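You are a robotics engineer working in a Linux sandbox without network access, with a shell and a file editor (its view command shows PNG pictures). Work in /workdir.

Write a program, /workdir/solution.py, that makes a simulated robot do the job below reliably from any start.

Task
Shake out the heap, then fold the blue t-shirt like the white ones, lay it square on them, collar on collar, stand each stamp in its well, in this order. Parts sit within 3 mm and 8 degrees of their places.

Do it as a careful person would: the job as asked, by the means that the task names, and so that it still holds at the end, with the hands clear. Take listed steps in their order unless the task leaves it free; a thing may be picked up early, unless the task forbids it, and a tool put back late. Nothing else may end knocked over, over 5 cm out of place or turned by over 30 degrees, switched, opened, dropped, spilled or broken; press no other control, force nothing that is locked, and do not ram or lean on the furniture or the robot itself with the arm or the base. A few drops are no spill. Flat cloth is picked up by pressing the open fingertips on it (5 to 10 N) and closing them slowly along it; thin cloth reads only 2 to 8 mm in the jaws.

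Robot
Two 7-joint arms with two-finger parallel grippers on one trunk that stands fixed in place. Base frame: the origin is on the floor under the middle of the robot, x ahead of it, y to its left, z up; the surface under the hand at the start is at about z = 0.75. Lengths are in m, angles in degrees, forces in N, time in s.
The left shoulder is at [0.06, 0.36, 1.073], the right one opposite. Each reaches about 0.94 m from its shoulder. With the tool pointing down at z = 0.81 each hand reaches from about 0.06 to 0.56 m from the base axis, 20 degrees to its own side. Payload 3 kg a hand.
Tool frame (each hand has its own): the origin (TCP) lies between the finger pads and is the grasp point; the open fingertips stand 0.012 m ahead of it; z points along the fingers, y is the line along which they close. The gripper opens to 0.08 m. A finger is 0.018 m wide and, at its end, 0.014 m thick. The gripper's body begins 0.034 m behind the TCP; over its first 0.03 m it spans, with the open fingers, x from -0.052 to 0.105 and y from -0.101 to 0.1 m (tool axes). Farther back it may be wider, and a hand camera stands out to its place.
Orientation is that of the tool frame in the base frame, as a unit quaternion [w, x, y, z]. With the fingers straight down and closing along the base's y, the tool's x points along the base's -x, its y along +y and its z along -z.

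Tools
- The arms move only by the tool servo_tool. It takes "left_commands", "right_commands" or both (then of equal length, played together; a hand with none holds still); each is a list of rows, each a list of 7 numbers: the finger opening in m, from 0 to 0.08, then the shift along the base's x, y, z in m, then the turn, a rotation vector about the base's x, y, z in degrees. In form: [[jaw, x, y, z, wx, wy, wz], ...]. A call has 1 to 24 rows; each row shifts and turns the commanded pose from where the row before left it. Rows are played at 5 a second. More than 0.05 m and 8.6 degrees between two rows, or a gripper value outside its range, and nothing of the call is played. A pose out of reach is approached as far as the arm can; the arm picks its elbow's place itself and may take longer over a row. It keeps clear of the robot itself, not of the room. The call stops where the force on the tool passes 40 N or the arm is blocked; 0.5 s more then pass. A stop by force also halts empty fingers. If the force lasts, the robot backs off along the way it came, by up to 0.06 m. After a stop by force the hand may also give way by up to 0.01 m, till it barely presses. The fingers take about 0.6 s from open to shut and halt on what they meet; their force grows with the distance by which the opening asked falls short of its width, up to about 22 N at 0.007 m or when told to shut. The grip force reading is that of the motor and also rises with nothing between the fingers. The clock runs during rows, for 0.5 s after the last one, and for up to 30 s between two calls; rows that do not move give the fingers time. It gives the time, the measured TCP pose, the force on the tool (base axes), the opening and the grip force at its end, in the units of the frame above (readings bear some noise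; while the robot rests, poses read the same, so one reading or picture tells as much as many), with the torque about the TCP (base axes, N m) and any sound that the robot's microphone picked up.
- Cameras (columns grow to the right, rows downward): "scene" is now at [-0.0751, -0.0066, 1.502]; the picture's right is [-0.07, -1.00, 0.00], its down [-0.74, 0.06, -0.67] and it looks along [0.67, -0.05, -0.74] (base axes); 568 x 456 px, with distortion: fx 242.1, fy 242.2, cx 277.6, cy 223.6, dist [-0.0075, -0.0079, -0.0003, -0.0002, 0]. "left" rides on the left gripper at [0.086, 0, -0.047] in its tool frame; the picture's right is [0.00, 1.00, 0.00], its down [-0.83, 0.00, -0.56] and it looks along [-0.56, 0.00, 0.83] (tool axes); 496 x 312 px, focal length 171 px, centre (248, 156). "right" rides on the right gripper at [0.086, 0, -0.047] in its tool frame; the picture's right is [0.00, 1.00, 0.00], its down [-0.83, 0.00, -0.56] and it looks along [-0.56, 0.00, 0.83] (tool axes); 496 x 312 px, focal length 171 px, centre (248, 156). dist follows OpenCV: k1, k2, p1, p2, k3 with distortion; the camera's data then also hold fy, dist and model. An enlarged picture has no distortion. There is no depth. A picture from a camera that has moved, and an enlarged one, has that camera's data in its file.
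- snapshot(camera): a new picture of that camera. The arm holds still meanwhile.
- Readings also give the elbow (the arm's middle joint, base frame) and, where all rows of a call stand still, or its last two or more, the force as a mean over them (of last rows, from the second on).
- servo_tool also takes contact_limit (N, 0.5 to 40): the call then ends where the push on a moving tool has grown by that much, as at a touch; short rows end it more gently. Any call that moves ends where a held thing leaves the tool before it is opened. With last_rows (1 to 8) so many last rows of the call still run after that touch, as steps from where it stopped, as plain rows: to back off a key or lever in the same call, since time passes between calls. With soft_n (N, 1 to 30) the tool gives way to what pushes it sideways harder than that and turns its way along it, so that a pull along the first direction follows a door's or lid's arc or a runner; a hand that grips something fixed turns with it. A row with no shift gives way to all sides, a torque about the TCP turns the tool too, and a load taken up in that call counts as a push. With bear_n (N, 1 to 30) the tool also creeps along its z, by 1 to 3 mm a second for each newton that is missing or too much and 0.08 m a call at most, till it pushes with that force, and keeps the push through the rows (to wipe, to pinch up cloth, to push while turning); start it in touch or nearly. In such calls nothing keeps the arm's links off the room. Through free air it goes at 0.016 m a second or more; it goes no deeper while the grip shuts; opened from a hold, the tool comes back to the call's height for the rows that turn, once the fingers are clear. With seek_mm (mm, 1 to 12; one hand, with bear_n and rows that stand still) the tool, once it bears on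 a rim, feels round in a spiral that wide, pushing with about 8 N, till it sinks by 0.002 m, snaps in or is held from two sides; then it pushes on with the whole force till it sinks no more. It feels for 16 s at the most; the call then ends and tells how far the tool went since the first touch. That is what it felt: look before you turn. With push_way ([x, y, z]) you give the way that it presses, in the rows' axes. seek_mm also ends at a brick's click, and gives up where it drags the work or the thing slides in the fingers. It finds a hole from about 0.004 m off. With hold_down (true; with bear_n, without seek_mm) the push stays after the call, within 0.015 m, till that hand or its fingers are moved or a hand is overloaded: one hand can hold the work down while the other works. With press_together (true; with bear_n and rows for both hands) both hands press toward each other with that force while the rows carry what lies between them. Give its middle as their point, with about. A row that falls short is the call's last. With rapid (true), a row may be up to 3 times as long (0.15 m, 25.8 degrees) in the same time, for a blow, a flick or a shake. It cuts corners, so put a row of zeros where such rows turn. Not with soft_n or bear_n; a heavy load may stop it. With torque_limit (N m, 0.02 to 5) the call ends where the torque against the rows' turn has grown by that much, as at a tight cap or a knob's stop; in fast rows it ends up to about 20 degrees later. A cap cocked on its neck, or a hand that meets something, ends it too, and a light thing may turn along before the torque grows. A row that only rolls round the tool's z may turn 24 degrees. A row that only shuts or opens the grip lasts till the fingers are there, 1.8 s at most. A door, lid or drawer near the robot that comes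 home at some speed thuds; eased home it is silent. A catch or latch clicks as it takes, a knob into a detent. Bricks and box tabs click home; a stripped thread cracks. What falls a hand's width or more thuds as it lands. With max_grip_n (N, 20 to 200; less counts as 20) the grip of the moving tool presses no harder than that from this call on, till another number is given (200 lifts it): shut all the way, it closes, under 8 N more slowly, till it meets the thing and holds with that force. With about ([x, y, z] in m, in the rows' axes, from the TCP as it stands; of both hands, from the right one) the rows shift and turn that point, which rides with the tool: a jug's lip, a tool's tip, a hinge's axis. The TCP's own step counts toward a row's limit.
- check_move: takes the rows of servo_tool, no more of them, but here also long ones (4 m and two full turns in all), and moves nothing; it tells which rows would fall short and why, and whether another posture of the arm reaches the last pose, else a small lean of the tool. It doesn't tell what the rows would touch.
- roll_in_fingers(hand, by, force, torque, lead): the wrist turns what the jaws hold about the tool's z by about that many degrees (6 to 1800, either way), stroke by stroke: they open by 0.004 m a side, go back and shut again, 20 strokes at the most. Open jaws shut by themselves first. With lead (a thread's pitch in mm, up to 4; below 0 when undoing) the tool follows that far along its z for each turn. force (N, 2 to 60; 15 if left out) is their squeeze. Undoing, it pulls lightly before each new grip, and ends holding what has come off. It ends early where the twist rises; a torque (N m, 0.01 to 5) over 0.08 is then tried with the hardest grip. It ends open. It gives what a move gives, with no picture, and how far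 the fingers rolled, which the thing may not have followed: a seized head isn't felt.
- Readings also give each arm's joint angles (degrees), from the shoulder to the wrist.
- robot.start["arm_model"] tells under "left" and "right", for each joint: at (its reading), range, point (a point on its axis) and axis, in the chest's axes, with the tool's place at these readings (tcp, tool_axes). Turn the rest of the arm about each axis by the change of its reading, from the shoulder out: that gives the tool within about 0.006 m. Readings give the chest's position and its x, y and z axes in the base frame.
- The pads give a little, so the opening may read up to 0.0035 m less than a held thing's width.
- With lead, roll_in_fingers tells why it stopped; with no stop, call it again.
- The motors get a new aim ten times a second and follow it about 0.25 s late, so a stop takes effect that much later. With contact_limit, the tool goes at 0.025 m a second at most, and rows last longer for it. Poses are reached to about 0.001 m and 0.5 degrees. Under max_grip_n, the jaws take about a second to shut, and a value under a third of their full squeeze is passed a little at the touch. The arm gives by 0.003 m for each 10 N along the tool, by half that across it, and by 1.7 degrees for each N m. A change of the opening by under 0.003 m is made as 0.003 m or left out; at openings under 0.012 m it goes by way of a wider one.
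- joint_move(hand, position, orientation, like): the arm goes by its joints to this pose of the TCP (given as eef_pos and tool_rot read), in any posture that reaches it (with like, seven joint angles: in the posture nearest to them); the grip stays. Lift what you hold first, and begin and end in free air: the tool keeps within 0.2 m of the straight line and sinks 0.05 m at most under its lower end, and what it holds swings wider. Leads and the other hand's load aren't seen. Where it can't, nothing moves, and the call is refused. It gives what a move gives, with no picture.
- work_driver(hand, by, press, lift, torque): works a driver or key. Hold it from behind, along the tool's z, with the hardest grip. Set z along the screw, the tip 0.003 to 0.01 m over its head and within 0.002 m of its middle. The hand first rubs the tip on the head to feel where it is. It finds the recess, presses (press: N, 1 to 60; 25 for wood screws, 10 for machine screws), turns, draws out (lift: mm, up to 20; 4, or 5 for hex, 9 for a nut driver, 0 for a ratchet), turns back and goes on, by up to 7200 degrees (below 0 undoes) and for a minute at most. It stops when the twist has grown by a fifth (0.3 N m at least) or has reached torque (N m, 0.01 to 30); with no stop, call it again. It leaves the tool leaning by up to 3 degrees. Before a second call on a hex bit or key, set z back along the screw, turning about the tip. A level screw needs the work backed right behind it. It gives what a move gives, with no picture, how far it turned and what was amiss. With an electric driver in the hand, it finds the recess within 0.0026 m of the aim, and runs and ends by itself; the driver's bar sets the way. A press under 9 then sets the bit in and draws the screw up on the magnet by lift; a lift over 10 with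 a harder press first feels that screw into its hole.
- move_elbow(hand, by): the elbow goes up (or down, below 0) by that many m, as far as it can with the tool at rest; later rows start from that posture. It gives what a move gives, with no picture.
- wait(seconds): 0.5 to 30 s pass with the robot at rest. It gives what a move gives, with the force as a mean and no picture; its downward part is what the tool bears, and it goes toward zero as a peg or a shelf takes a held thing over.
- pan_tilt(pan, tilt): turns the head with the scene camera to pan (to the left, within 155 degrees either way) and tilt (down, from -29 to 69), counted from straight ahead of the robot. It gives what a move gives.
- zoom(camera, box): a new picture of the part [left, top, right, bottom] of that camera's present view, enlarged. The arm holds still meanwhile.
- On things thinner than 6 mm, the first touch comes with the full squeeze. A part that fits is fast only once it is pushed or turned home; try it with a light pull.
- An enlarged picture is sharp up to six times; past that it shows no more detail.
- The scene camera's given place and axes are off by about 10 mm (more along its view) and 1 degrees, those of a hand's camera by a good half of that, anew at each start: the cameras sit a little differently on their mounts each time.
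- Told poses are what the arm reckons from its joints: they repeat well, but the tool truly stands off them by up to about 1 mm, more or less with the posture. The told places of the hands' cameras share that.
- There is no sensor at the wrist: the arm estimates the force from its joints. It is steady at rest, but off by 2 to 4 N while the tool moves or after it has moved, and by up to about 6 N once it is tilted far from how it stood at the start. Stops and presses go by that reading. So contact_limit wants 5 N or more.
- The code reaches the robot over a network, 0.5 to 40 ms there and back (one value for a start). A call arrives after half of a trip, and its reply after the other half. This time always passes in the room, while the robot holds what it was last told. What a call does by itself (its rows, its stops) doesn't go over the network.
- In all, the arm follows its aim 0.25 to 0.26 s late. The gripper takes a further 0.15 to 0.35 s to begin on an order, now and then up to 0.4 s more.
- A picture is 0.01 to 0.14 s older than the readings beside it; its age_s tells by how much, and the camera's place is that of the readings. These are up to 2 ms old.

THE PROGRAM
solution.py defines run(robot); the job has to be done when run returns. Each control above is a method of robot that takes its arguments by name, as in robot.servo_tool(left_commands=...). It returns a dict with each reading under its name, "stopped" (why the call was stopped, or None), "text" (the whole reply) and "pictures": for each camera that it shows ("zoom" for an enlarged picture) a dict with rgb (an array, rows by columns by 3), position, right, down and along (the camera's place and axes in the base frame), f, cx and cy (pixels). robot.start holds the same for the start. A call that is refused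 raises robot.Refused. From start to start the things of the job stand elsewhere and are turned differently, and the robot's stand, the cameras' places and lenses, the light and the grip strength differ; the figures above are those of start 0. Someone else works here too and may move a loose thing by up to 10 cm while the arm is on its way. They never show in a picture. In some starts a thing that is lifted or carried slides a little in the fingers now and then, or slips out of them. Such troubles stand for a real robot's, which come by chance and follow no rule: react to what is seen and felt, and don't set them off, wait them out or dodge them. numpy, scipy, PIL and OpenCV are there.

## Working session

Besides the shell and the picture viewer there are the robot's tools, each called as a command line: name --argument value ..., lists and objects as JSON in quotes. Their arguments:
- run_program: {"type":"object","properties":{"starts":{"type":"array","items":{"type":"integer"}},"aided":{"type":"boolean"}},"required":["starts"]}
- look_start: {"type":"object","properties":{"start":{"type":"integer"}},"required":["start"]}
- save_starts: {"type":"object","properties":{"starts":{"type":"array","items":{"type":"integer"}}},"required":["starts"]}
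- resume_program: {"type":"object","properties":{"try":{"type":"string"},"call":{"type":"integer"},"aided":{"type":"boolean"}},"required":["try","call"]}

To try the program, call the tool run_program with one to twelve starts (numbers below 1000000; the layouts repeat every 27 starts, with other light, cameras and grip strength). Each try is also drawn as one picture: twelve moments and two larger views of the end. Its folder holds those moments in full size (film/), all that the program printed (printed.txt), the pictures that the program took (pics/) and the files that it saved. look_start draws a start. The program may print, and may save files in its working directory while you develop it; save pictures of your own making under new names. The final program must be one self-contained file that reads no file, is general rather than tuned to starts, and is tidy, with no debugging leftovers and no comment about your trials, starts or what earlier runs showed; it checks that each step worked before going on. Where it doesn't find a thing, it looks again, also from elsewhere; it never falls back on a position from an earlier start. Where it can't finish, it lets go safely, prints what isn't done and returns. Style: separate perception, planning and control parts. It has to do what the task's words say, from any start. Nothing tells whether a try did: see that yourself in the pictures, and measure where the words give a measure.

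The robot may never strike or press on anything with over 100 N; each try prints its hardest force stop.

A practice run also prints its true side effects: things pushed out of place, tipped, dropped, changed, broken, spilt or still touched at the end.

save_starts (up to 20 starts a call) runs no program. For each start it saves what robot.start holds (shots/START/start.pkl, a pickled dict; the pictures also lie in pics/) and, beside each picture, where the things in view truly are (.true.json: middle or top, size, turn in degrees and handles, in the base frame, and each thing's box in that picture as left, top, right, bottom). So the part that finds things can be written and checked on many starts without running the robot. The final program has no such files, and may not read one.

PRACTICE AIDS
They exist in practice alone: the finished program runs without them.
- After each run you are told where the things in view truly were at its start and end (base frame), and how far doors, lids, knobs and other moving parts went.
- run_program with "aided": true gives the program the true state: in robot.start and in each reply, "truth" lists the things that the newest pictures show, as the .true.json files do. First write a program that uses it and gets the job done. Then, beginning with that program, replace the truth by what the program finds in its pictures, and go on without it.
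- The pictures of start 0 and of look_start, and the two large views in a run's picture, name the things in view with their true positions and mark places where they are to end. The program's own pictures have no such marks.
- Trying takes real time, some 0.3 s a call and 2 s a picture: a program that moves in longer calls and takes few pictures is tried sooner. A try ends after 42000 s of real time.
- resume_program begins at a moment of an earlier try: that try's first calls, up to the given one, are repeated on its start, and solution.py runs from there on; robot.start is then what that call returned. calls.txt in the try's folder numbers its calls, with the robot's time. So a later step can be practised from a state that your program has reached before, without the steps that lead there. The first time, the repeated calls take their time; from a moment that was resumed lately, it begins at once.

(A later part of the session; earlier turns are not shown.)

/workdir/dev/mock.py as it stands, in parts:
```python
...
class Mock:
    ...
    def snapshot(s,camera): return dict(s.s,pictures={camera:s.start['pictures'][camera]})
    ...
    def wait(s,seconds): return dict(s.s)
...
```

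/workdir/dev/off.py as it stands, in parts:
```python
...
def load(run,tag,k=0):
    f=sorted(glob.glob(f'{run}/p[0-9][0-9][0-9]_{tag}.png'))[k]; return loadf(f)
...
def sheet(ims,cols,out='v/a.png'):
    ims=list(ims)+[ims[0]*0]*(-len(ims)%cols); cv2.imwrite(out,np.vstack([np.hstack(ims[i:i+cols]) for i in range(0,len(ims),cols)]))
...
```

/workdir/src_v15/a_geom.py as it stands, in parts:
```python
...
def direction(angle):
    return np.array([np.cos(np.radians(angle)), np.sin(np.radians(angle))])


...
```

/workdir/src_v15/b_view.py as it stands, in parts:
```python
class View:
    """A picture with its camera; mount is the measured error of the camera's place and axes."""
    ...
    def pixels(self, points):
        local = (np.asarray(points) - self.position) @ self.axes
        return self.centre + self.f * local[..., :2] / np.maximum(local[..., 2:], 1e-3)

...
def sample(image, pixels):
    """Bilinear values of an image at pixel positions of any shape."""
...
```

View /workdir/runs/037_start522/film.png

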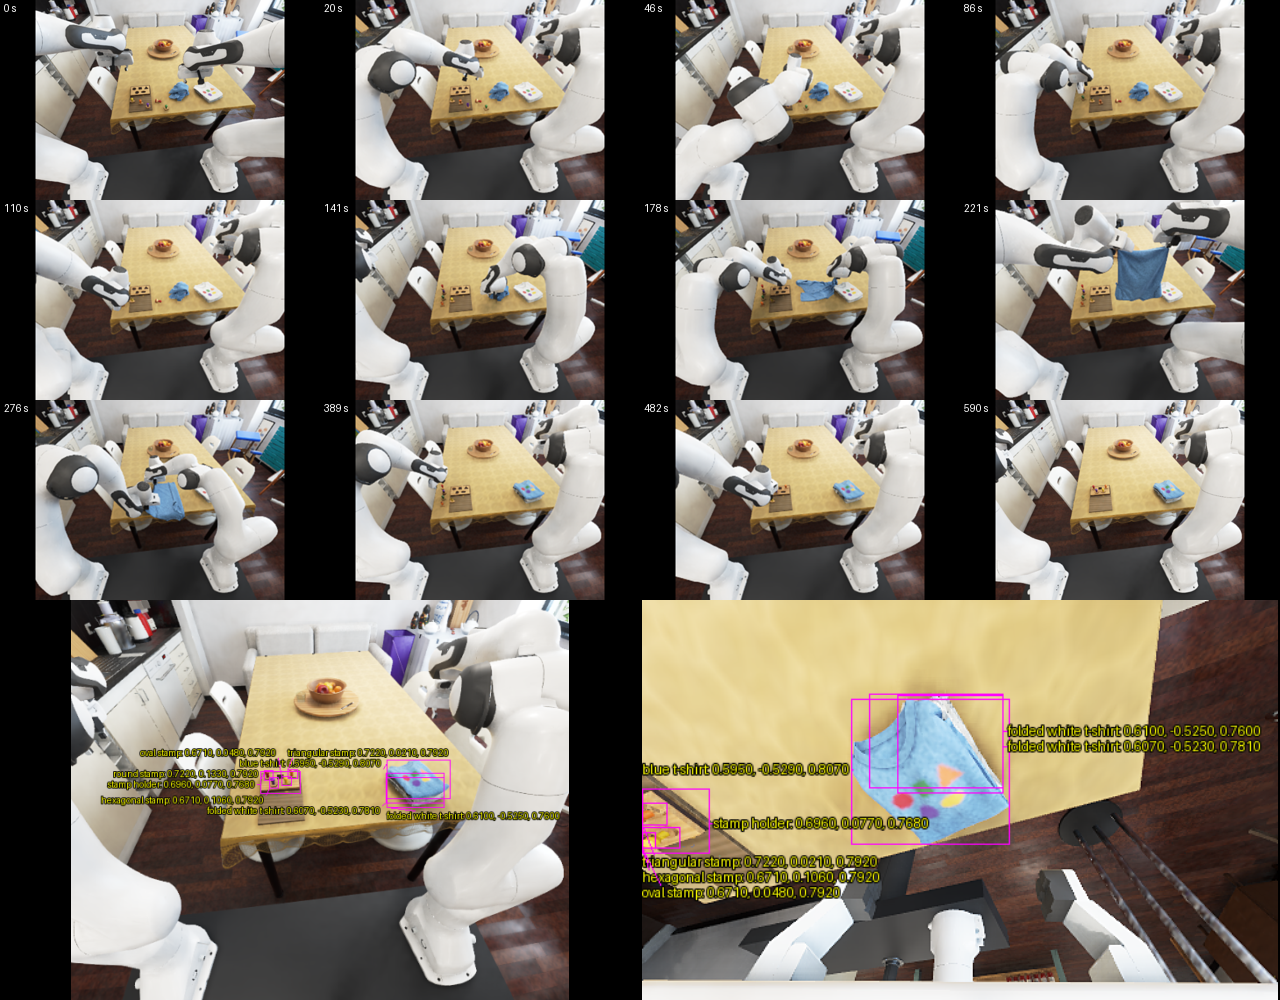

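```bash
cd /workdir && sed -n 1,130p runs/037_start522/calls.txt | cut -c1-110 | awk 'NR%1==0' | head -130; ls runs/037_start522/pics/*.png | wc -l
```

```text
1 0.0 s snapshot
2 0.1 s snapshot
3 0.1 s snapshot
4 0.1 s check_move
5 2.5 s servo_tool
6 2.5 s zoom
7 2.6 s check_move
8 5.0 s servo_tool
9 5.0 s zoom
10 5.0 s check_move
11 7.2 s servo_tool
12 7.2 s zoom
13 7.3 s check_move
14 9.2 s servo_tool
15 9.2 s zoom
16 9.2 s check_move
17 10.6 s servo_tool
18 10.6 s zoom
19 10.6 s check_move
20 12.3 s servo_tool
21 12.4 s zoom
22 14.6 s servo_tool
23 14.6 s zoom
24 14.7 s check_move
25 16.6 s servo_tool
26 16.6 s zoom
27 17.1 s check_move
28 20.0 s servo_tool
29 20.0 s zoom
30 20.4 s check_move
31 22.5 s servo_tool
32 22.5 s zoom
33 23.0 s check_move
34 24.4 s servo_tool
35 24.4 s zoom
36 24.7 s check_move
37 26.4 s servo_tool
38 26.4 s zoom
39 27.6 s servo_tool
40 30.7 s joint_move
41 30.8 s check_move
42 34.3 s servo_tool
43 34.3 s zoom
44 34.4 s check_move
45 36.1 s servo_tool
46 36.1 s zoom
47 36.1 s check_move
48 37.5 s servo_tool
49 37.5 s zoom
50 37.6 s check_move
51 39.0 s servo_tool
52 39.0 s zoom
53 39.1 s check_move
54 40.4 s servo_tool
55 40.4 s zoom
56 41.0 s check_move
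57 42.2 s servo_tool
58 42.2 s zoom
59 42.2 s check_move
60 43.4 s servo_tool
61 43.5 s zoom
62 44.2 s check_move
63 45.5 s servo_tool
64 45.5 s zoom
65 45.6 s check_move
66 46.7 s servo_tool
67 46.7 s zoom
68 47.6 s check_move
69 48.7 s servo_tool
70 48.7 s zoom
71 48.8 s check_move
72 49.9 s servo_tool
73 49.9 s zoom
74 50.4 s check_move
75 51.9 s servo_tool
76 51.9 s zoom
77 52.0 s check_move
78 53.1 s servo_tool
79 53.1 s zoom
80 53.9 s check_move
81 55.2 s servo_tool
82 55.2 s zoom
83 57.5 s check_move
84 59.5 s servo_tool
85 59.5 s zoom
86 61.8 s servo_tool
87 66.5 s servo_tool
88 68.2 s servo_tool
89 69.9 s servo_tool
90 71.6 s move_elbow
91 71.7 s check_move
92 72.8 s servo_tool
93 72.8 s zoom
94 72.9 s check_move
95 74.0 s servo_tool
96 74.0 s zoom
97 74.6 s check_move
98 75.8 s servo_tool
99 75.8 s zoom
100 77.8 s check_move
101 79.3 s servo_tool
102 79.3 s zoom
103 81.7 s servo_tool
104 85.8 s servo_tool
105 87.5 s servo_tool
106 89.2 s servo_tool
107 89.3 s check_move
108 90.9 s servo_tool
109 90.9 s zoom
110 91.0 s check_move
111 92.3 s servo_tool
112 92.3 s zoom
113 93.0 s check_move
114 94.1 s servo_tool
115 94.1 s zoom
116 96.5 s check_move
117 98.0 s servo_tool
118 98.0 s zoom
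119 100.3 s servo_tool
120 103.5 s servo_tool
121 105.2 s servo_tool
122 107.1 s servo_tool
123 107.1 s check_move
124 108.2 s servo_tool
125 108.2 s zoom
126 108.3 s check_move
127 109.6 s servo_tool
128 109.6 s zoom
129 110.5 s check_move
130 111.8 s servo_tool
160
```

```bash
cd /workdir && cat src/d2_stamp_plan.py src/e3_stamps.py
```

```text
def holder_balls(holder):
    spots = [[x, y, -0.015] for x in np.linspace(-0.04, 0.04, 5) for y in np.linspace(-0.072, 0.072, 8)]
    return np.c_[holder.world(spots), np.full(len(spots), 0.017)]


def tool_body(pose):
    return Body(pose.p, pose.R)


def relative(frame, body):
    return Body(frame.local(body.p), frame.R.T @ body.R)


def combined(frame, body):
    return Body(frame.world(body.p), frame.R @ body.R)


def pose_for(goal, held, like):
    """The hand's pose that brings a held thing to its goal."""
    R = goal.R @ held.R.T
    return like.fitted(goal.p - R @ held.p, R)


def well_poses(colour, holder, height=0.0):
    """The stamp's poses over its well, one for each turn at which it fits."""
    return [combined(holder, Body(at_height(WELLS[colour], height), turn(angle * UP)))
            for angle in range(0, 360, SYMMETRY[colour])]


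def resting_poses(colour, stamp, spots, lying):
    """The stamp's poses on the table at spots: upright, or lying as it does now with its head away from the board."""
    if lying:
        turns = [turn((angle - heading(stamp.R[:, 2])) * UP) @ stamp.R for angle in (45, 90, 135)]
    else:
        turns = [turn(angle * UP) for angle in range(0, 360, 30)]
    poses = [Body(at_height(spot, 0) - R @ HEAD / 3, R) for spot in spots for R in turns]
    return [Body(pose.p + (TABLE + 0.001 - lowest(colour, pose)) * UP, pose.R) for pose in poses]


def is_seated(colour, stamp, holder):
    local = relative(holder, stamp)
    return (np.linalg.norm(local.p[:2] - WELLS[colour]) < 0.0025 and local.p[2] < 0.003 - WELL_DEPTH and local.tilt < 6)


def knob_grasps(stamp):
    """Poses of the hand around a stamp's head."""
    head, axis = stamp.world(HEAD), stamp.R[:, 2]
    if stamp.tilt > 55:
        return [Pose(head + 0.0045 * UP, heading(-axis) + az, lean, jaw=KNOB_JAW)
                for az, lean in ((0, 45), (0, 37), (0, 30), (180, -16))]
    tip = turn(stamp.tilt * unit(np.cross(UP, axis)))
    return [Pose(head, az, jaw=KNOB_JAW).fitted(head, tip @ Pose(head, az, lean).R)
            for az in range(0, 360, 15) for lean in (0, -15, 18, 38)]


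def stem_grasps(stamp):
    """Poses of the hand straight above a lying stamp's stem."""
    return [Pose(stamp.world(0.68 * HEAD) + 0.0045 * UP, heading(stamp.R[:, 2]) + az, jaw=KNOB_JAW) for az in (0, 180)]


def hemmed_in(stamp, obstacles):
    """Whether the hand would touch an obstacle in each grasp around the stamp's head."""
    return all(pose_cost("left", grasp, obstacles) - pose_cost("left", grasp) > 3 for grasp in knob_grasps(stamp))


def stamp_moves(hand, colour, stamp, goals, obstacles, present):
    """Pairs of poses that take a stamp up and put it down at one of the goals, best first."""
    def windings(pose):
        turned = [pose.but(az=pose.az + 360 * k) for k in (-2, -1, 0, 1)]
        return [(pose_cost(hand, q, obstacles), q) for q in turned
                if wrist_room(hand, q) > -30 and arm_joints(hand, q)[1][2] > TABLE + 0.1]

    moves = []
    for grasp in stem_grasps(stamp) if goals[0].tilt > 55 else knob_grasps(stamp):
        held = relative(tool_body(grasp), stamp)
        puts = []
        for goal in goals:
            exact = pose_for(goal, held, grasp)
            put = exact.but(lean=np.clip(exact.lean, -36, 60))
            put.p[2] += lowest(colour, goal) - lowest(colour, combined(tool_body(put), held))
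            puts += [(cost + (abs(put.lean - exact.lean) / 15) ** 2, q) for cost, q in windings(put)]
        for cost, first in windings(grasp):
            options = [(cost + more + abs(put.az - first.az) / 300 + abs(first.az - present.az) / 400, first, put)
                       for more, put in puts]
            moves += sorted(options, key=lambda move: move[0])[:8 if stamp.tilt > 55 else 1]
    return [move[1:] for move in sorted(moves, key=lambda move: move[0]) if move[0] < 25]


def carrying_legs(grasp, put, held, obstacles):
    """Legs that carry a held stamp over the pose put, as low as the obstacles and a slide in the fingers allow."""
    for z in np.arange(max(grasp.p[2], put.p[2], TABLE + 0.055) + 0.024, TRAVEL_HEIGHT + 0.06, 0.01):
        first, last = grasp.but(z=z, jaw=0), put.but(z=z, jaw=0)
        path = [poses["left"] for poses in sample_legs({"left": first}, [{"left": last, "step": 0.015, "spin": 15}])]
        balls = [np.vstack([arm_balls("left", pose)[0], stamp_balls([combined(tool_body(pose), held)])]) for pose in path]
        if ball_gap(np.vstack(balls), obstacles) > -0.004:
            break
    return [{"left": pose, "step": 0.03, "spin": 12} for pose in (first, last, put.but(by=0.024 * UP, jaw=0))]
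class StampWork:
    """Stands stamps aside and in their wells, with the left hand."""

    def __init__(self, table):
        self.table, self.arms, self.eyes = table, table.arms, table.eyes
        self.blocked, self.nudges = set(), 0

    def take(self, colour, goals):
        """Takes a stamp by its knob and carries it over one of the goals.

        Returns its pose in the hand and the pose that puts it down, or None if it was moved, missed or lost."""
        arms, stamp = self.arms, self.table.stamps[colour]
        obstacles = self.table.obstacles(colour)
        for grasp, put in stamp_moves("left", colour, stamp, goals, obstacles, arms.pose["left"])[:25]:
            over = grasp.but(by=0.04 * (UP if stamp.tilt > 55 else stamp.R[:, 2]))
            carry = carrying_legs(grasp, put, relative(tool_body(grasp), stamp), obstacles)
            if arms.can(*travel_legs(arms.pose, {"left": over}), {"left": grasp}, *carry, {"left": put}):
                break
        else:
            self.blocked ^= {colour}
            raise Trouble(f"the {colour} stamp cannot be reached")
        LOG("  take", colour, "grasp", np.round([grasp.az, grasp.lean, grasp.roll]), "put", np.round([put.az, put.lean, put.roll]), put.p.round(3))  #D
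        arms.travel(still=1, left=over)
        view = self.eyes.see("left", stamp.world(HEAD / 2), 0.1)
        seen, share = refit_stamp(colour, [view], stamp, self.table.holder)
        LOG("    over", round(share, 2), ((seen.world(HEAD) - stamp.world(HEAD)) * 1000).round(1))  #D
        if share < 0.4 or np.linalg.norm(seen.world(HEAD) - stamp.world(HEAD)) > 0.006:
            return None
        arms.attempt({"left": grasp, "step": 0.005}, {"left": grasp}, contact_limit=12)
        if arms.miss({"left": grasp}) > 0.005:
            LOG("    blocked", arms.miss({"left": grasp}))  #D
            self.blocked ^= {colour}
            return None
        self.blocked -= {colour}
        held = relative(arms.tool("left"), stamp)
        arms.run({"left": grasp.but(jaw=0)}, *carry, max_grip_n=STAMP_GRIP)
        LOG("    carried", round(carry[0]["left"].p[2], 3), arms.width("left"), arms.state["left_finger_force"])  #D
        return (held, put.but(jaw=0)) if arms.width("left") > 0.008 else None

    def release(self):
        opened = self.arms.pose["left"].but(jaw=KNOB_JAW)
        self.arms.run({"left": opened, "rows": 2}, {"left": opened.but(z=TRAVEL_HEIGHT), "step": 0.03})
        self.arms.lift_elbow("left")

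    def in_hand(self, colour, held):
        """The held stamp's pose in the hand as its camera sees it, or None if it is not there."""
        tool = self.arms.tool("left")
        stamp = combined(tool, held)
        view = self.eyes.see("left", stamp.world(HEAD / 3), 0.085)
        for slide in (0, 0.004, 0.008):
            start = Body(stamp.p - slide * UP, stamp.R)
            seen, share = refit_stamp(colour, [view], start, self.table.holder, (0.004, 0.002, 0.001, 0.001))
            LOG("    in hand", round(share, 2), ((relative(tool, seen).p - held.p) * 1000).round(2), turn_vector(relative(tool, seen).R @ held.R.T).round(1))  #D
            if share > 0.55:
                return relative(tool, seen)
        return None

    def stand_aside(self, colour):
        """Stands a stamp upright on bare table, away from where the shirt is folded.

        One that lies where the hand cannot lean to its head is only laid there, to be stood up next time."""
        table, stamp = self.table, self.table.stamps[colour]
        middle = np.array([table.edge + 0.2, table.board[1] + 0.245])
        views = [self.eyes.look("left", at_height(middle, TABLE), 0.45, 0.34, az=90)]
        others = table.obstacles(colour)
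        spots = [middle + [x, y] for y in (0, 0.025) for x in (0, 0.07, -0.07, 0.14, 0.035, -0.035, 0.21, -0.12)]
        spots += [np.array([table.edge + x, table.board[1] + y]) for x in (0.375, 0.41, 0.45) for y in (0.18, 0.12)]
        spots = [spot for spot in spots if is_bare(views, spot, 0.04)
                 and (np.linalg.norm(others[:, :2] - spot, axis=1) - others[:, 3]).min() > 0.04]
        if not spots:
            raise Trouble("there is no free place to stand a stamp")
        lying = stamp.tilt > 55 and (colour in self.blocked or hemmed_in(stamp, others))
        if (taken := self.take(colour, resting_poses(colour, stamp, spots[:2], lying))) is not None:
            held, put = taken
            self.arms.attempt({"left": put, "step": 0.0045}, contact_limit=7)
            stamp = combined(self.arms.tool("left"), held)
            table.stamps[colour] = stamp if lying else Body(at_height(stamp.world(HEAD / 3), TABLE), np.eye(3))
        self.release()

    def clear_the_way(self):
        """Moves the stamps that the shirt or the hands would brush against."""
        table = self.table
        views = table.overviews([table.edge + 0.16, table.board[1] + 0.09])
        for colour in WELLS:
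            with suppress(Trouble):
                table.find_stamp(colour, views)
        for colour in sorted(table.stamps, key=lambda c: table.stamps[c].tilt):
            for _ in range(3):
                if colour not in table.stamps or table.stamps[colour].world(HEAD / 2)[1] > table.board[1] + 0.15:
                    break
                with self.arms.recovering():
                    self.stand_aside(colour)
                with suppress(Trouble):
                    table.find_stamp(colour)

    def insert(self, colour):
        """Takes an upright stamp, lines it up with its well by eye and lowers it in, with another aim where it catches."""
        arms, table = self.arms, self.table
        taken = self.take(colour, well_poses(colour, table.holder))
        held = taken and taken[0]
        for attempt, fit in enumerate([refine_holder] + [refine_holder, fit_holder] * 3):
            held = held and self.in_hand(colour, held)
            if held is None:
                break
            stamp = combined(arms.tool("left"), held)
            others = [stamp] + [table.stamps[other] for other in table.seated]
            holder, share = fit([self.eyes.see("left", table.holder.p, 0.2)], table.holder, others)
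            LOG("    holder", round(share, 2), ((holder.p - table.holder.p) * 1000).round(2), turn_vector(holder.R @ table.holder.R.T).round(1))  #D
            if share < 0.4:
                break
            goal = max(well_poses(colour, holder, 0.003), key=lambda pose: np.trace(pose.R.T @ stamp.R))
            if attempt > 4:
                self.nudges += 1
                goal.p[:2] += 0.001 * direction(137 * self.nudges)
            arms.settle("left", pose_for(goal, held, arms.pose["left"]))
            if attempt == 0:
                continue
            above = arms.pose["left"]
            arms.attempt({"left": above.but(by=-(0.002 + WELL_DEPTH) * holder.R[:, 2]), "step": 0.0018}, contact_limit=6)
            depth = -holder.local(combined(arms.tool("left"), held).p)[2]
            LOG("    depth", round(depth * 1000, 1), arms.force("left"))  #D
            if depth > WELL_DEPTH - 0.003:
                table.seated.add(colour)
                self.release()
                return
            arms.run({"left": above, "rows": 3})
        if arms.width("left") > 0.008 and arms.pose["left"].jaw == 0:
            self.put_back(colour, held or taken[0])
        self.release()

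    def put_back(self, colour, held):
        put = pose_for(self.table.stamps[colour], held, self.arms.pose["left"])
        put = max((put.but(az=put.az + 360 * k) for k in (-1, 0, 1)), key=lambda pose: wrist_room("left", pose))
        self.arms.travel(left=put.but(by=0.024 * UP))
        self.arms.attempt({"left": put, "step": 0.004}, contact_limit=7)

    def seat_all(self):
        """Works on the stamps till each is seen to stand in its well."""
        table, tries = self.table, dict.fromkeys(WELLS, 0)
        self.arms.park("right")
        table.check_holder()
        while waiting := [colour for colour in WELLS if colour not in table.seated and tries[colour] < 7]:
            colour = min(waiting, key=lambda c: (c not in table.stamps, tries[c], c in table.stamps and table.stamps[c].tilt > 55))
            tries[colour] += 1 if colour in table.stamps else 4
            with self.arms.recovering():
                stamp = table.find_stamp(colour)
                if is_seated(colour, stamp, table.holder):
                    table.seated.add(colour)
                elif stamp.tilt > 55 or colour in self.blocked:
                    self.stand_aside(colour)
                else:
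                    self.insert(colour)
                    table.check_holder()
        if missing := [colour for colour in WELLS if colour not in table.seated]:
            raise Trouble("still outside: " + ", ".join(missing))
```

```bash
cd /workdir && cat dev/m.py; cat dev/off.py | head -50; cd runs/037_start522; ls pics/*.png | tr '\n' ' ' | sed 's#pics/##g; s#_zoom.png##g'; sed -n 130,175p calls.txt | tr '\n' ';'; ls film | head -30
```

```text
import sys
from PIL import Image, ImageDraw
# usage: m.py out cols scale files...
out,cols,sc=sys.argv[1],int(sys.argv[2]),float(sys.argv[3]); fs=sys.argv[4:]
ims=[Image.open(f).convert('RGB') for f in fs]
ims=[i.resize((int(i.width*sc),int(i.height*sc)),Image.LANCZOS) for i in ims]
w=max(i.width for i in ims); h=max(i.height for i in ims)
M=Image.new('RGB',(w*cols,h*((len(ims)+cols-1)//cols)))
for k,(i,f) in enumerate(zip(ims,fs)):
    p=f.split('/'); ImageDraw.Draw(i).text((3,3),(p[1] if len(p)>2 else '')+' '+p[-1],fill=(255,0,0)); M.paste(i,((k%cols)*w,(k//cols)*h))
M.save(out)
import pickle,glob,sys,os,re
os.chdir('/workdir')
for f in sorted(glob.glob('src/[a-d]*.py')): exec(compile(open(f).read(),f,'exec'))
RUNS=[f'runs/005_start{i}' for i in (14,9,2,15,16,21,0,17,22,7,10,23)]
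def load(run,tag,k=0):
    f=sorted(glob.glob(f'{run}/p[0-9][0-9][0-9]_{tag}.png'))[k]; return loadf(f)
def loadf(f):
    d=pickle.load(open(f[:-4]+'.pkl','rb')); v=View({**d['pic'],'rgb':cv2.imread(f)[...,::-1].copy()},d['cam']); v.truth=d.get('truth'); v.state=d.get('state'); v.file=f
    if 'mount' in d: v.remount(d['mount'])
    return v
np.set_printoptions(precision=4,suppress=True,linewidth=200)
NAME={'red':'round stamp','green':'square stamp','orange':'triangular stamp','purple':'hexagonal stamp','yellow':'oval stamp'}
def draw(v,P,crop=None,size=200):
    im=v.rgb[...,::-1].copy(); px=v.pixels(P)
    if crop is not None:
        c=v.pixels(crop[0]); h=crop[1]*v.scale(crop[0])/2; k=size/2/h; Mx=np.array([[k,0,size/2-k*c[0]],[0,k,size/2-k*c[1]]]); im=cv2.warpAffine(im,Mx,(size,size),flags=cv2.INTER_CUBIC); px=px*k+Mx[:,2]
    for p in px: cv2.circle(im,tuple(np.round(p*8).astype(int).clip(-30000,30000).tolist()),6,(255,255,0),-1,cv2.LINE_AA,3)
    return im
def sheet(ims,cols,out='v/a.png'):
    ims=list(ims)+[ims[0]*0]*(-len(ims)%cols); cv2.imwrite(out,np.vstack([np.hstack(ims[i:i+cols]) for i in range(0,len(ims),cols)]))
LOG=print
def topdown(v,c,half,size=300,z=0.755):
    g=np.linspace(half,-half,size); P=np.stack(np.broadcast_arrays(c[0]+g[:,None],c[1]+g[None],z),-1); k=size/2/half
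    im=(sample(v.rgb,v.pixels(P))*v.clear(v.pixels(P))[...,None]).astype(np.uint8)[...,::-1].copy()
    return im,lambda p:(int(round((half-p[1]+c[1])*k)),int(round((half-p[0]+c[0])*k)))

SHIRT_SIDE = np.array([[0.0, 0.16], [0.275, 0.152], [0.25, 0.2], [0.33, 0.236], [0.39, 0.16], [0.425, 0.06]])
SHIRT = np.vstack([SHIRT_SIDE, [[0.41, 0.0]], SHIRT_SIDE[::-1] * [1, -1]])
000_left.png 000_right.png 000_scene.png 001_left.png 002_right.png 003_scene.png 006 009 013 016 019 023 025 028 032 035 038 042 048 051 054 057 061 064 067 071 074 077 080 084 087 090 094 104 107 110 114 123 126 129 133 141 145 148 151 160 163 168 171 174 184 194 200 209 216 232 248 267 282 285 292 307 310 313 321 325 328 331 334 338 341 342 345 346 350 351 355 356 362 363 369 372 375 378 381 389 392 395 398 399 402 403 410 413 416 419 423 426 427 430 431 436 437 444 447 450 453 457 460 461 463 464 467 468 475 478 481 484 487 490 494 497 500 503 506 509 512 515 518 521 524 527 532 535 539 542 545 548 551 554 557 560 563 566 569 572 577 580 583 587 590 593 596 599 602 605 608 611 614 617 130 111.8 s servo_tool;131 111.8 s zoom;132 112.0 s check_move;133 114.0 s servo_tool;134 114.0 s zoom;135 116.4 s servo_tool;136 121.4 s servo_tool;137 123.9 s servo_tool;138 125.8 s servo_tool;139 125.9 s check_move;140 127.5 s servo_tool;141 127.5 s zoom;142 127.6 s check_move;143 129.1 s servo_tool;144 129.1 s zoom;145 132.1 s servo_tool;146 132.1 s check_move;147 134.0 s servo_tool;148 134.0 s zoom;149 134.2 s check_move;150 135.6 s servo_tool;151 135.6 s zoom;152 135.7 s check_move;153 137.0 s servo_tool;154 137.0 s zoom;155 141.2 s servo_tool;156 142.3 s servo_tool;157 145.1 s servo_tool;158 149.8 s servo_tool;159 152.4 s servo_tool;160 152.5 s check_move;161 156.0 s servo_tool;162 156.0 s zoom;163 158.2 s servo_tool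;164 159.3 s servo_tool;165 163.0 s servo_tool;166 164.7 s servo_tool;167 168.5 s servo_tool;168 171.0 s servo_tool;169 172.0 s wait;170 172.0 s zoom;171 175.5 s servo_tool;172 177.6 s servo_tool;173 177.6 s check_move;174 180.1 s servo_tool;175 180.1 s zoom;00_0s.png
01_20s.png
02_46s.png
03_86s.png
04_110s.png
05_141s.png
06_178s.png
07_221s.png
08_276s.png
09_389s.png
10_482s.png
11_590s.png
```

```bash
cd /workdir && P=runs/037_start522/pics; python dev/m.py v/a.png 5 0.6 $(for n in 084 087 090 094 104 107 110 114 123 126 129 133 141 145 148 151 160 163 168 171; do echo $P/${n}_zoom.png; done); python -c "
from PIL import Image; print(Image.open('v/a.png').size)"
```

```text
(1485, 748)
```

View /workdir/v/a.png

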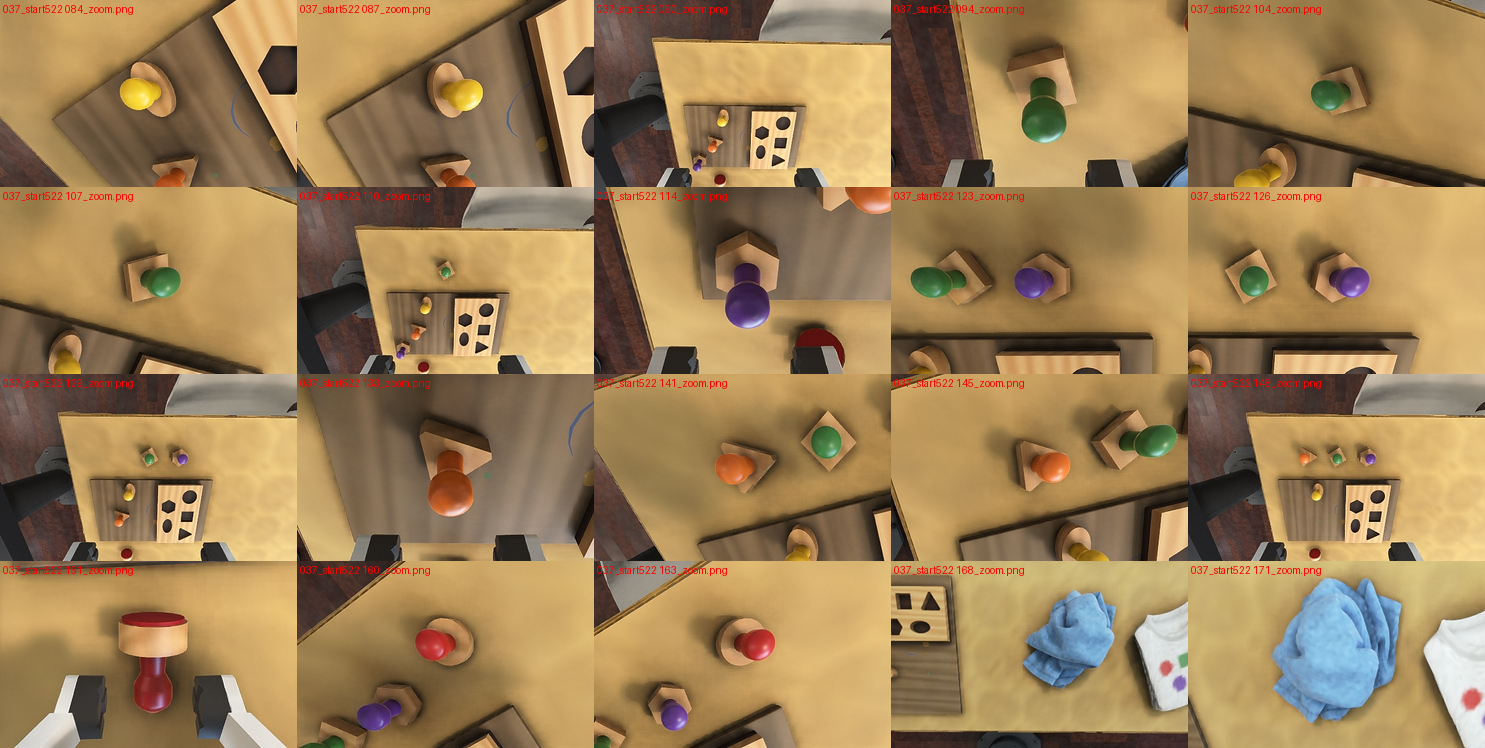

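```bash
cd /workdir && P=runs/037_start522/pics; python dev/m.py v/a.png 6 0.5 $(for n in 310 313 321 325 328 331 334 338 341 342 345 346 350 351 355 356 362 363 369 372 375 378 381 389 392 395 398 399 402 403 410 413 416 419 423 426; do echo $P/${n}_zoom.png; done); sed -n 295,400p runs/037_start522/calls.txt | tr '\n' ';' | sed 's/ s / /g; s/servo_tool/S/g; s/check_move/c/g; s/zoom/Z/g'
```

```text
295 386.3 S;296 386.3 Z;297 388.6 c;298 390.4 S;299 390.4 Z;300 392.8 S;301 395.5 S;302 395.5 Z;303 395.5 Z;304 396.7 S;305 397.6 S;306 397.6 Z;307 397.6 Z;308 398.5 S;309 400.5 S;310 401.6 S;311 401.6 Z;312 401.7 Z;313 402.6 S;314 404.2 S;315 405.4 S;316 405.4 Z;317 405.4 Z;318 406.3 S;319 407.2 S;320 409.0 S;321 410.1 S;322 410.2 Z;323 410.2 Z;324 411.1 S;325 413.1 S;326 414.8 S;327 414.8 c;328 416.1 S;329 416.1 Z;330 416.2 c;331 417.5 S;332 417.5 Z;333 417.7 c;334 419.0 S;335 419.0 Z;336 419.1 c;337 420.3 S;338 420.3 Z;339 421.4 c;340 422.8 S;341 422.8 Z;342 425.1 S;343 427.9 S;344 429.6 S;345 431.2 S;346 431.3 c;347 432.9 S;348 432.9 Z;349 433.0 c;350 434.3 S;351 434.3 Z;352 435.4 c;353 436.7 S;354 436.7 Z;355 439.0 S;356 442.5 S;357 442.5 Z;358 442.6 Z;359 443.7 S;360 444.6 S;361 444.6 Z;362 444.7 Z;363 445.6 S;364 446.6 S;365 448.5 S;366 450.2 S;367 450.2 c;368 451.7 S;369 451.7 Z;370 451.7 c;371 452.9 S;372 452.9 Z;373 453.1 c;374 454.4 S;375 454.4 Z;376 454.5 c;377 455.6 S;378 455.6 Z;379 456.8 c;380 458.1 S;381 458.1 Z;382 460.5 S;383 463.2 S;384 463.2 Z;385 463.3 Z;386 464.4 S;387 465.3 S;388 465.3 Z;389 465.4 Z;390 466.3 S;391 467.2 S;392 469.1 S;393 470.2 S;394 470.2 Z;395 470.3 Z;396 471.2 S;397 472.1 S;398 474.0 S;399 475.7 S;400 475.8 c;
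```

View /workdir/v/a.png

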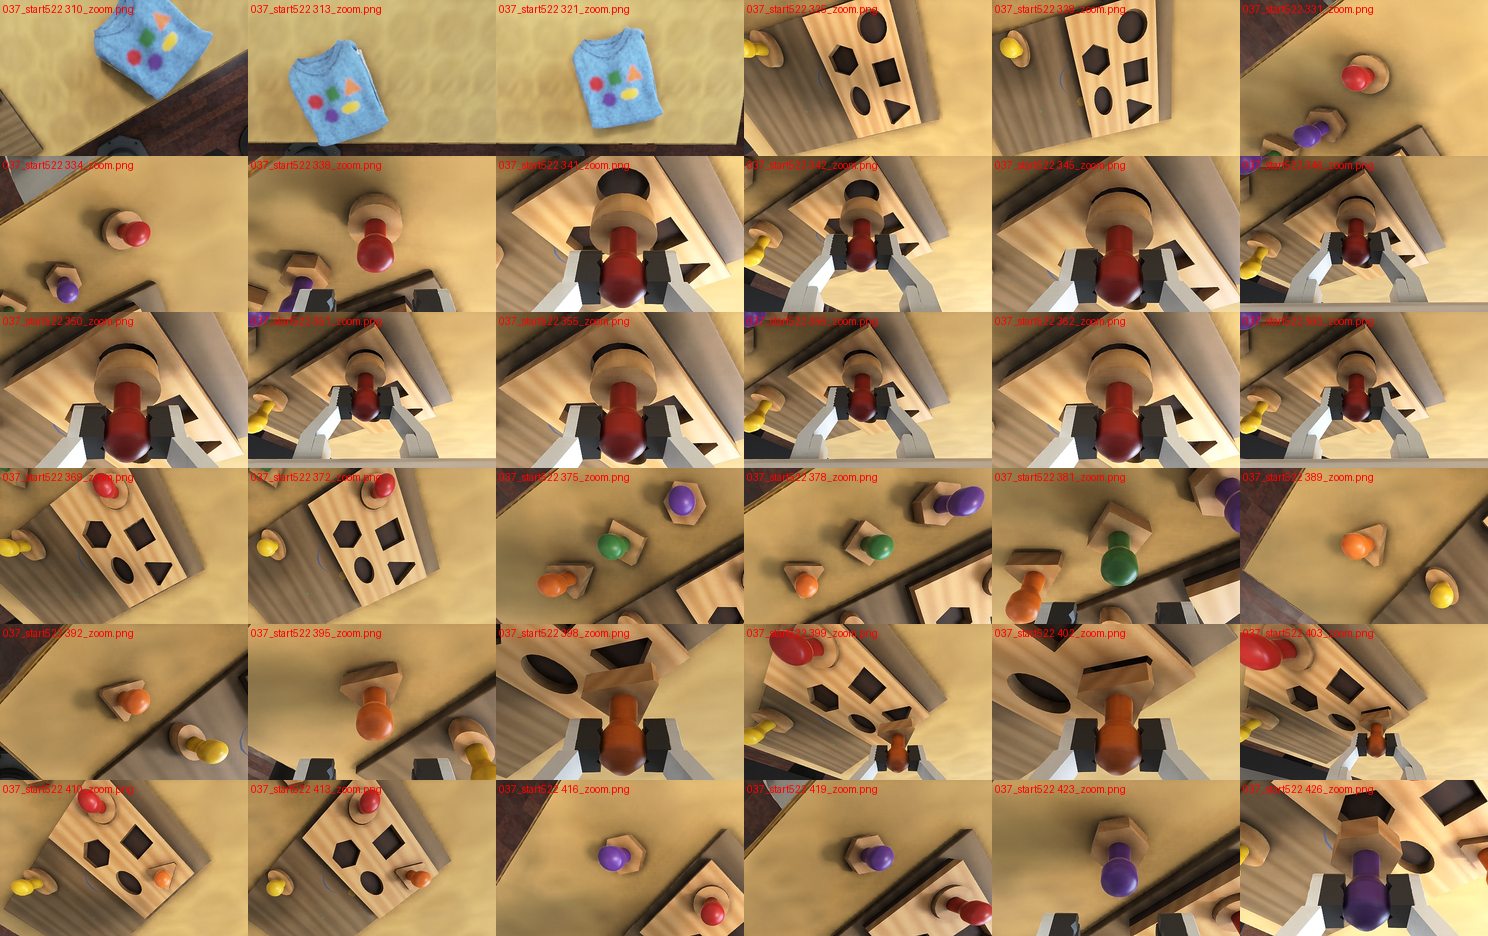

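```bash
cd /workdir && cat dev/neat3.py | head -40; cat runs/037_start522/pics/321_zoom.json; grep -n "class View" -A28 src/b_view.py | head -60; ls runs/037_start522 | head
```

```text
exec(open('dev/off.py').read())
TRUTH={}
for run in sys.argv[1:]:
    fs=sorted(glob.glob(run+'/p[0-9][0-9][0-9]_*.png'))
    for i,f in enumerate(fs):
        if f.endswith('_stack.png') and fs[i-1].endswith('_inspect.png'):
            V=[loadf(g) for g in fs[i-1:i+2]]; j=max(n for n in range(i) if fs[n].endswith('find_pile.png')); pile=spot_pile(loadf(fs[j]))[0]
            o=shirt_outline(V[:1],pile.p,ON_PILE,mask=shirt_mask); pk=fit_panel(o,combined(pile,Body([-PILE_LENGTH/2,0,0],np.eye(3))),0.17,{1:FOLDED_EDGE,-1:FOLDED_EDGE})
            print(run[-2:],f[-14:-10],end=''); untidiness(V[0],stacked_outline(V,pile),pk,pile)
{"position": [0.5712, -0.5296, 1.1562], "right": [0.0002, -1.0, 0.0005], "down": [-0.9841, -0.0, 0.178], "along": [-0.178, -0.0005, -0.9841], "f": 285.1, "cx": 247.2, "cy": 239.5, "age_s": 0.022}1:class View:
2-    """A picture with its camera; mount is the measured error of the camera's place and axes."""
3-
4-    def __init__(self, picture, camera, mount=np.zeros(6)):
5-        self.camera, self.rgb, self.f = camera, picture["rgb"], picture["f"]
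6-        self.centre = np.array([picture["cx"], picture["cy"]], float)
7-        self.told = (np.array(picture["position"], float),
8-                     np.array([picture["right"], picture["down"], picture["along"]], float).T)
9-        self.remount(mount)
10-
11-    def remount(self, mount):
12-        position, axes = self.told
13-        self.position, self.axes = position + axes @ mount[:3], axes @ turn(mount[3:])
14-        return self
15-
16-    def pixels(self, points):
17-        local = (np.asarray(points) - self.position) @ self.axes
18-        return self.centre + self.f * local[..., :2] / np.maximum(local[..., 2:], 1e-3)
19-
20-    def rays(self, pixels):
21-        flat = (np.asarray(pixels, float) - self.centre) / self.f
22-        return flat @ self.axes[:, :2].T + self.axes[:, 2]
23-
24-    def on_plane(self, pixels, point, normal=UP):
25-        rays = self.rays(pixels)
26-        return self.position + rays * ((point - self.position) @ normal / (rays @ normal))[..., None]
27-
28-    def on_level(self, pixels, z):
29-        return self.on_plane(pixels, z * UP)
calls.txt
film
film.png
pics
printed.txt
solution.py
```

```bash
cd /workdir && cat > dev/judge.py <<'EOF'
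# usage: judge.py RUN out "sid:x,y,heading" ...   last top view of the pile, rectified, with the true top white shirt drawn in
exec(open('dev/off.py').read())
import json
def zoomview(f):
    d=json.load(open(f[:-4]+'.json')); return View({**d,'rgb':cv2.imread(f)[...,::-1].copy()},'right')
run,out=sys.argv[1:3]; ims=[]
for a in sys.argv[3:]:
    sid,t=a.split(':'); x,y,h=map(float,t.split(',')); yaw=h+90
    best=None
    for f in sorted(glob.glob(f'runs/{run}_start{sid}/pics/*_zoom.png')):
        v=zoomview(f); px=v.pixels(np.array([x,y,0.81]))
        if np.abs(px-np.array(v.rgb.shape[1::-1])/2).max()<90 and v.axes[2,2]<-0.9 and v.position[2]>1.0: best=(f,v)
    f,v=best; size=370; half=0.185; g=np.linspace(half,-half,size)
    u,w=direction(yaw),direction(yaw+90)
    P=np.array([x,y])+g[:,None,None]*u+g[None,:,None]*w; P=np.concatenate([P,np.full((size,size,1),0.812)],-1)
    im=sample(v.rgb,v.pixels(P)).astype(np.uint8)[...,::-1].copy()
    for m,c in ((0,(0,0,255)),(0.015,(0,255,255))):
        a_,b_=int(round((0.0945+m)*1000)),int(round((0.1145+m)*1000)); cv2.rectangle(im,(185-a_,185-b_),(185+a_,185+b_),c,1)
    cv2.line(im,(185,40),(185,60),(0,0,255),1)
    cv2.putText(im,sid+' '+f[-12:-9],(4,16),0,0.55,(0,0,0),2); ims.append(im)
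sheet(ims,4,out)
EOF
python dev/judge.py 037 v/a.png 501:0.572,-0.403,-114 502:0.683,-0.441,-58 506:0.674,-0.412,-63 507:0.464,-0.608,-77 512:0.59,-0.449,-114 518:0.632,-0.408,-114 522:0.607,-0.523,-73 525:0.566,-0.536,-79 531:0.61,-0.558,-78 532:0.553,-0.55,-65 535:0.564,-0.496,-85 536:0.563,-0.535,-93
```

```text
(no output)
```

View /workdir/v/a.png

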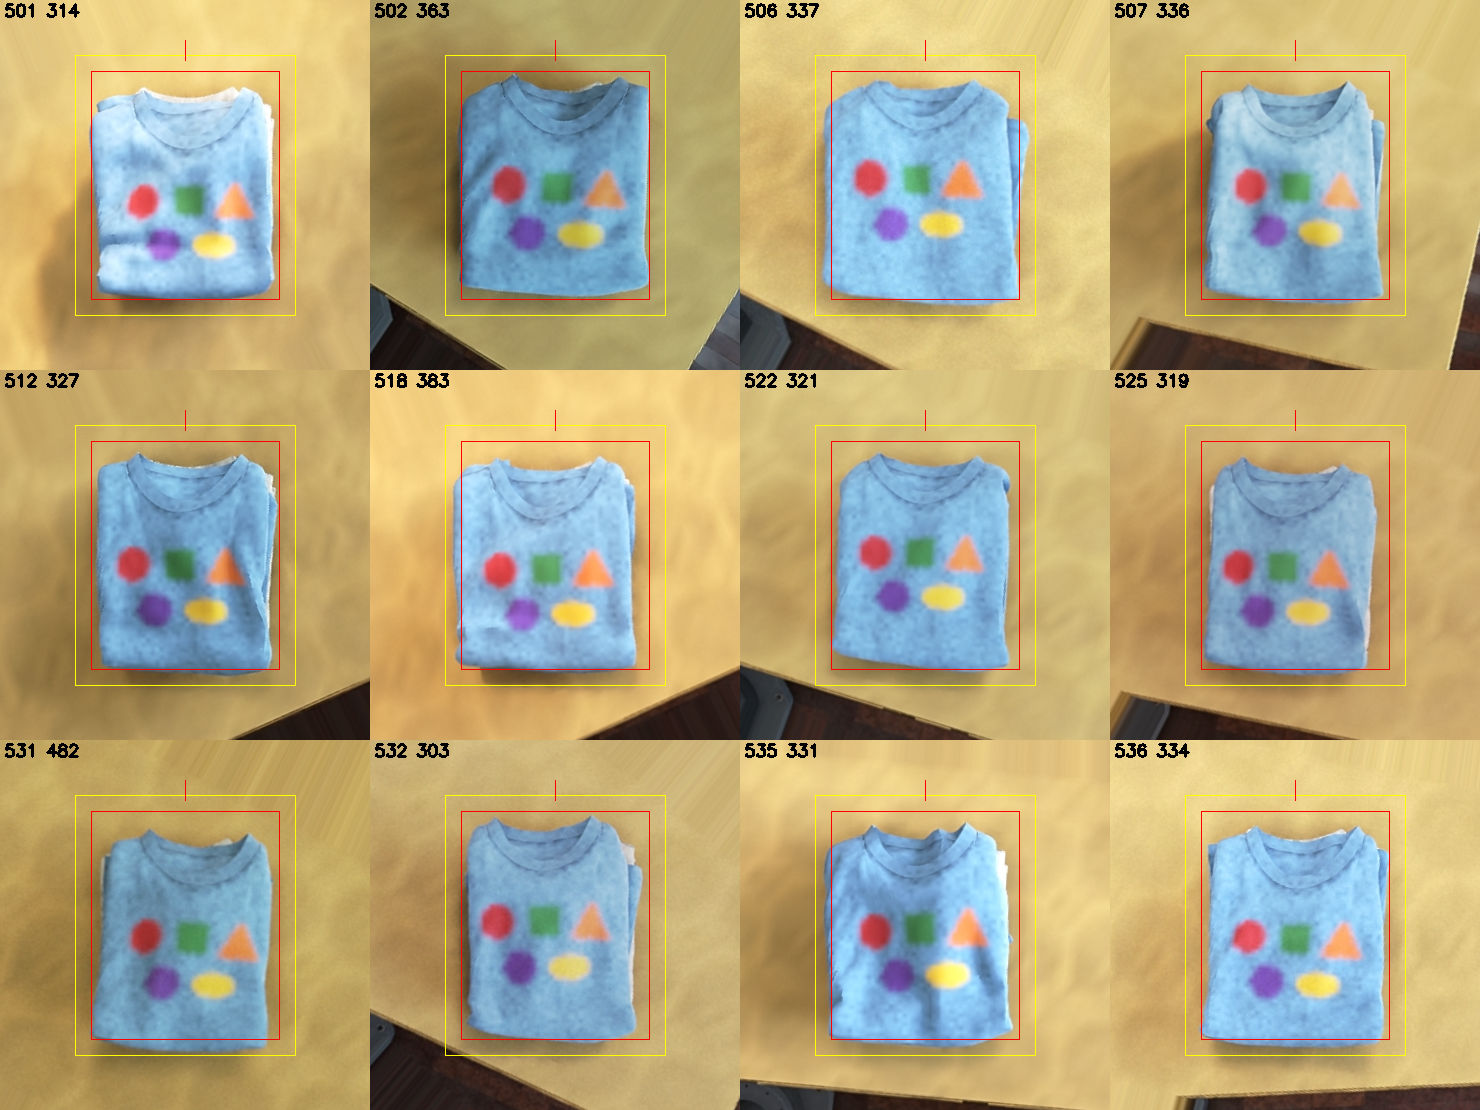

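```bash
cd /workdir && cp solution.py solution_v15_final.py && cat > solution.py <<'EOF'
import numpy as np
from PIL import Image
def show(r, tag):
    print(tag, r.get("time_s"), [(t.get("name"), t.get("middle")) for t in r.get("truth", []) if "square" in str(t.get("name"))])
    for k, p in r["pictures"].items():
        Image.fromarray(np.asarray(p["rgb"], np.uint8)).save(f"{tag}_{k}.png")
def run(robot):
    print(robot.start["text"][:1800])
    show(robot.start, "a0")
    for i in range(3):
        show(robot.snapshot(camera="scene"), f"b{i}")
        show(robot.snapshot(camera="left"), f"c{i}")
        r = robot.wait(seconds=0.5)
        print([l for l in r["text"].splitlines() if "sound" in l.lower() or "thud" in l.lower()])
EOF
grep -n "HEAD\b\|KNOB\|STAMP_GRIP\|WELL_DEPTH\|STEM\|BLOCK" src/c2_stamps.py src/a_geom.py src/d1_reach.py src/e1_arms.py | head -20; sed -n 1,45p src/c2_stamps.py
```

```text
src/c2_stamps.py:23:HEAD = np.array([0.0, 0.0, 0.041])
src/c2_stamps.py:24:KNOB = np.array([[0.0075, WOOD_TOP], [0.0067, 0.030], [0.0103, 0.037], [0.0105, 0.0443], [0.009, 0.0473], [0.004, 0.051]])
src/c2_stamps.py:27:WELL_DEPTH, WELL_PLAY = 0.010, 0.0003
src/c2_stamps.py:28:KNOB_JAW, STAMP_GRIP = 0.036, 28
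src/c2_stamps.py:64:    return sole, wood, knob_rings(KNOB[:2]), knob_rings(KNOB[1:])
src/c2_stamps.py:151:    return Body(head - R @ HEAD, R)
src/c2_stamps.py:160:                moved = about_head(body.world(HEAD) + way[:3], body.R @ turn(way[3:]))
def ring(count, along, across=None, phase=0.0):
    return direction(phase + np.arange(count) * 360 / count).T * [along, across or along]


def blunt_triangle(side, tip):
    half = (2 * side - tip) * np.tan(np.pi / 6)
    return np.array([direction(a) * tip + direction(a + 90) * s * half for a in (0, 120, 240) for s in (-1, 1)])


def stamp_outline(colour, z, grow=0.0):
    flat = {"red": lambda: ring(24, 0.0180 + grow),
            "green": lambda: ring(4, (0.0155 + grow) * 2 ** 0.5, phase=45),
            "orange": lambda: blunt_triangle(0.0127 + grow, 0.0229 + grow),
            "purple": lambda: ring(6, (0.0170 + grow) / np.cos(np.pi / 6), phase=30),
            "yellow": lambda: ring(28, 0.0130 + grow, 0.0220 + grow)}[colour]()
    return np.c_[flat, np.full(len(flat), z)]


WELLS = {"red": (0.0252, 0.056), "green": (0.0252, 0.0), "orange": (0.0207, -0.056),
         "purple": (-0.0257, 0.029), "yellow": (-0.0257, -0.029)}
SYMMETRY = {"red": 15, "green": 90, "orange": 120, "purple": 60, "yellow": 180}
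SOLE, WOOD_TOP, SOLE_INSET = 0.002, 0.016, 0.0016
HEAD = np.array([0.0, 0.0, 0.041])
KNOB = np.array([[0.0075, WOOD_TOP], [0.0067, 0.030], [0.0103, 0.037], [0.0105, 0.0443], [0.009, 0.0473], [0.004, 0.051]])
STAMP_BALLS = np.array([[0, 0, 0.009, 0.023], [0, 0, 0.036, 0.016]])
HOLDER_HALF, HOLDER_TOP = np.array([0.054, 0.086]), TABLE + 0.027
WELL_DEPTH, WELL_PLAY = 0.010, 0.0003
KNOB_JAW, STAMP_GRIP = 0.036, 28


def on_floor(places):
    """The places of a table of marks as points with z = 0."""
    return np.c_[list(places.values()), np.zeros(len(places))]


def hidden_by(balls, points, camera):
    """Whether any ball lies between each point and the camera."""
    ways = camera - points
    ways /= np.linalg.norm(ways, axis=1, keepdims=True)
    offsets = balls[None, :, :3] - points[:, None]
    along = np.maximum(np.sum(offsets * ways[:, None], axis=-1), 0)
    return (np.linalg.norm(offsets - along[..., None] * ways[:, None], axis=-1) < balls[:, 3]).any(axis=1)


def stamp_balls(stamps):
```

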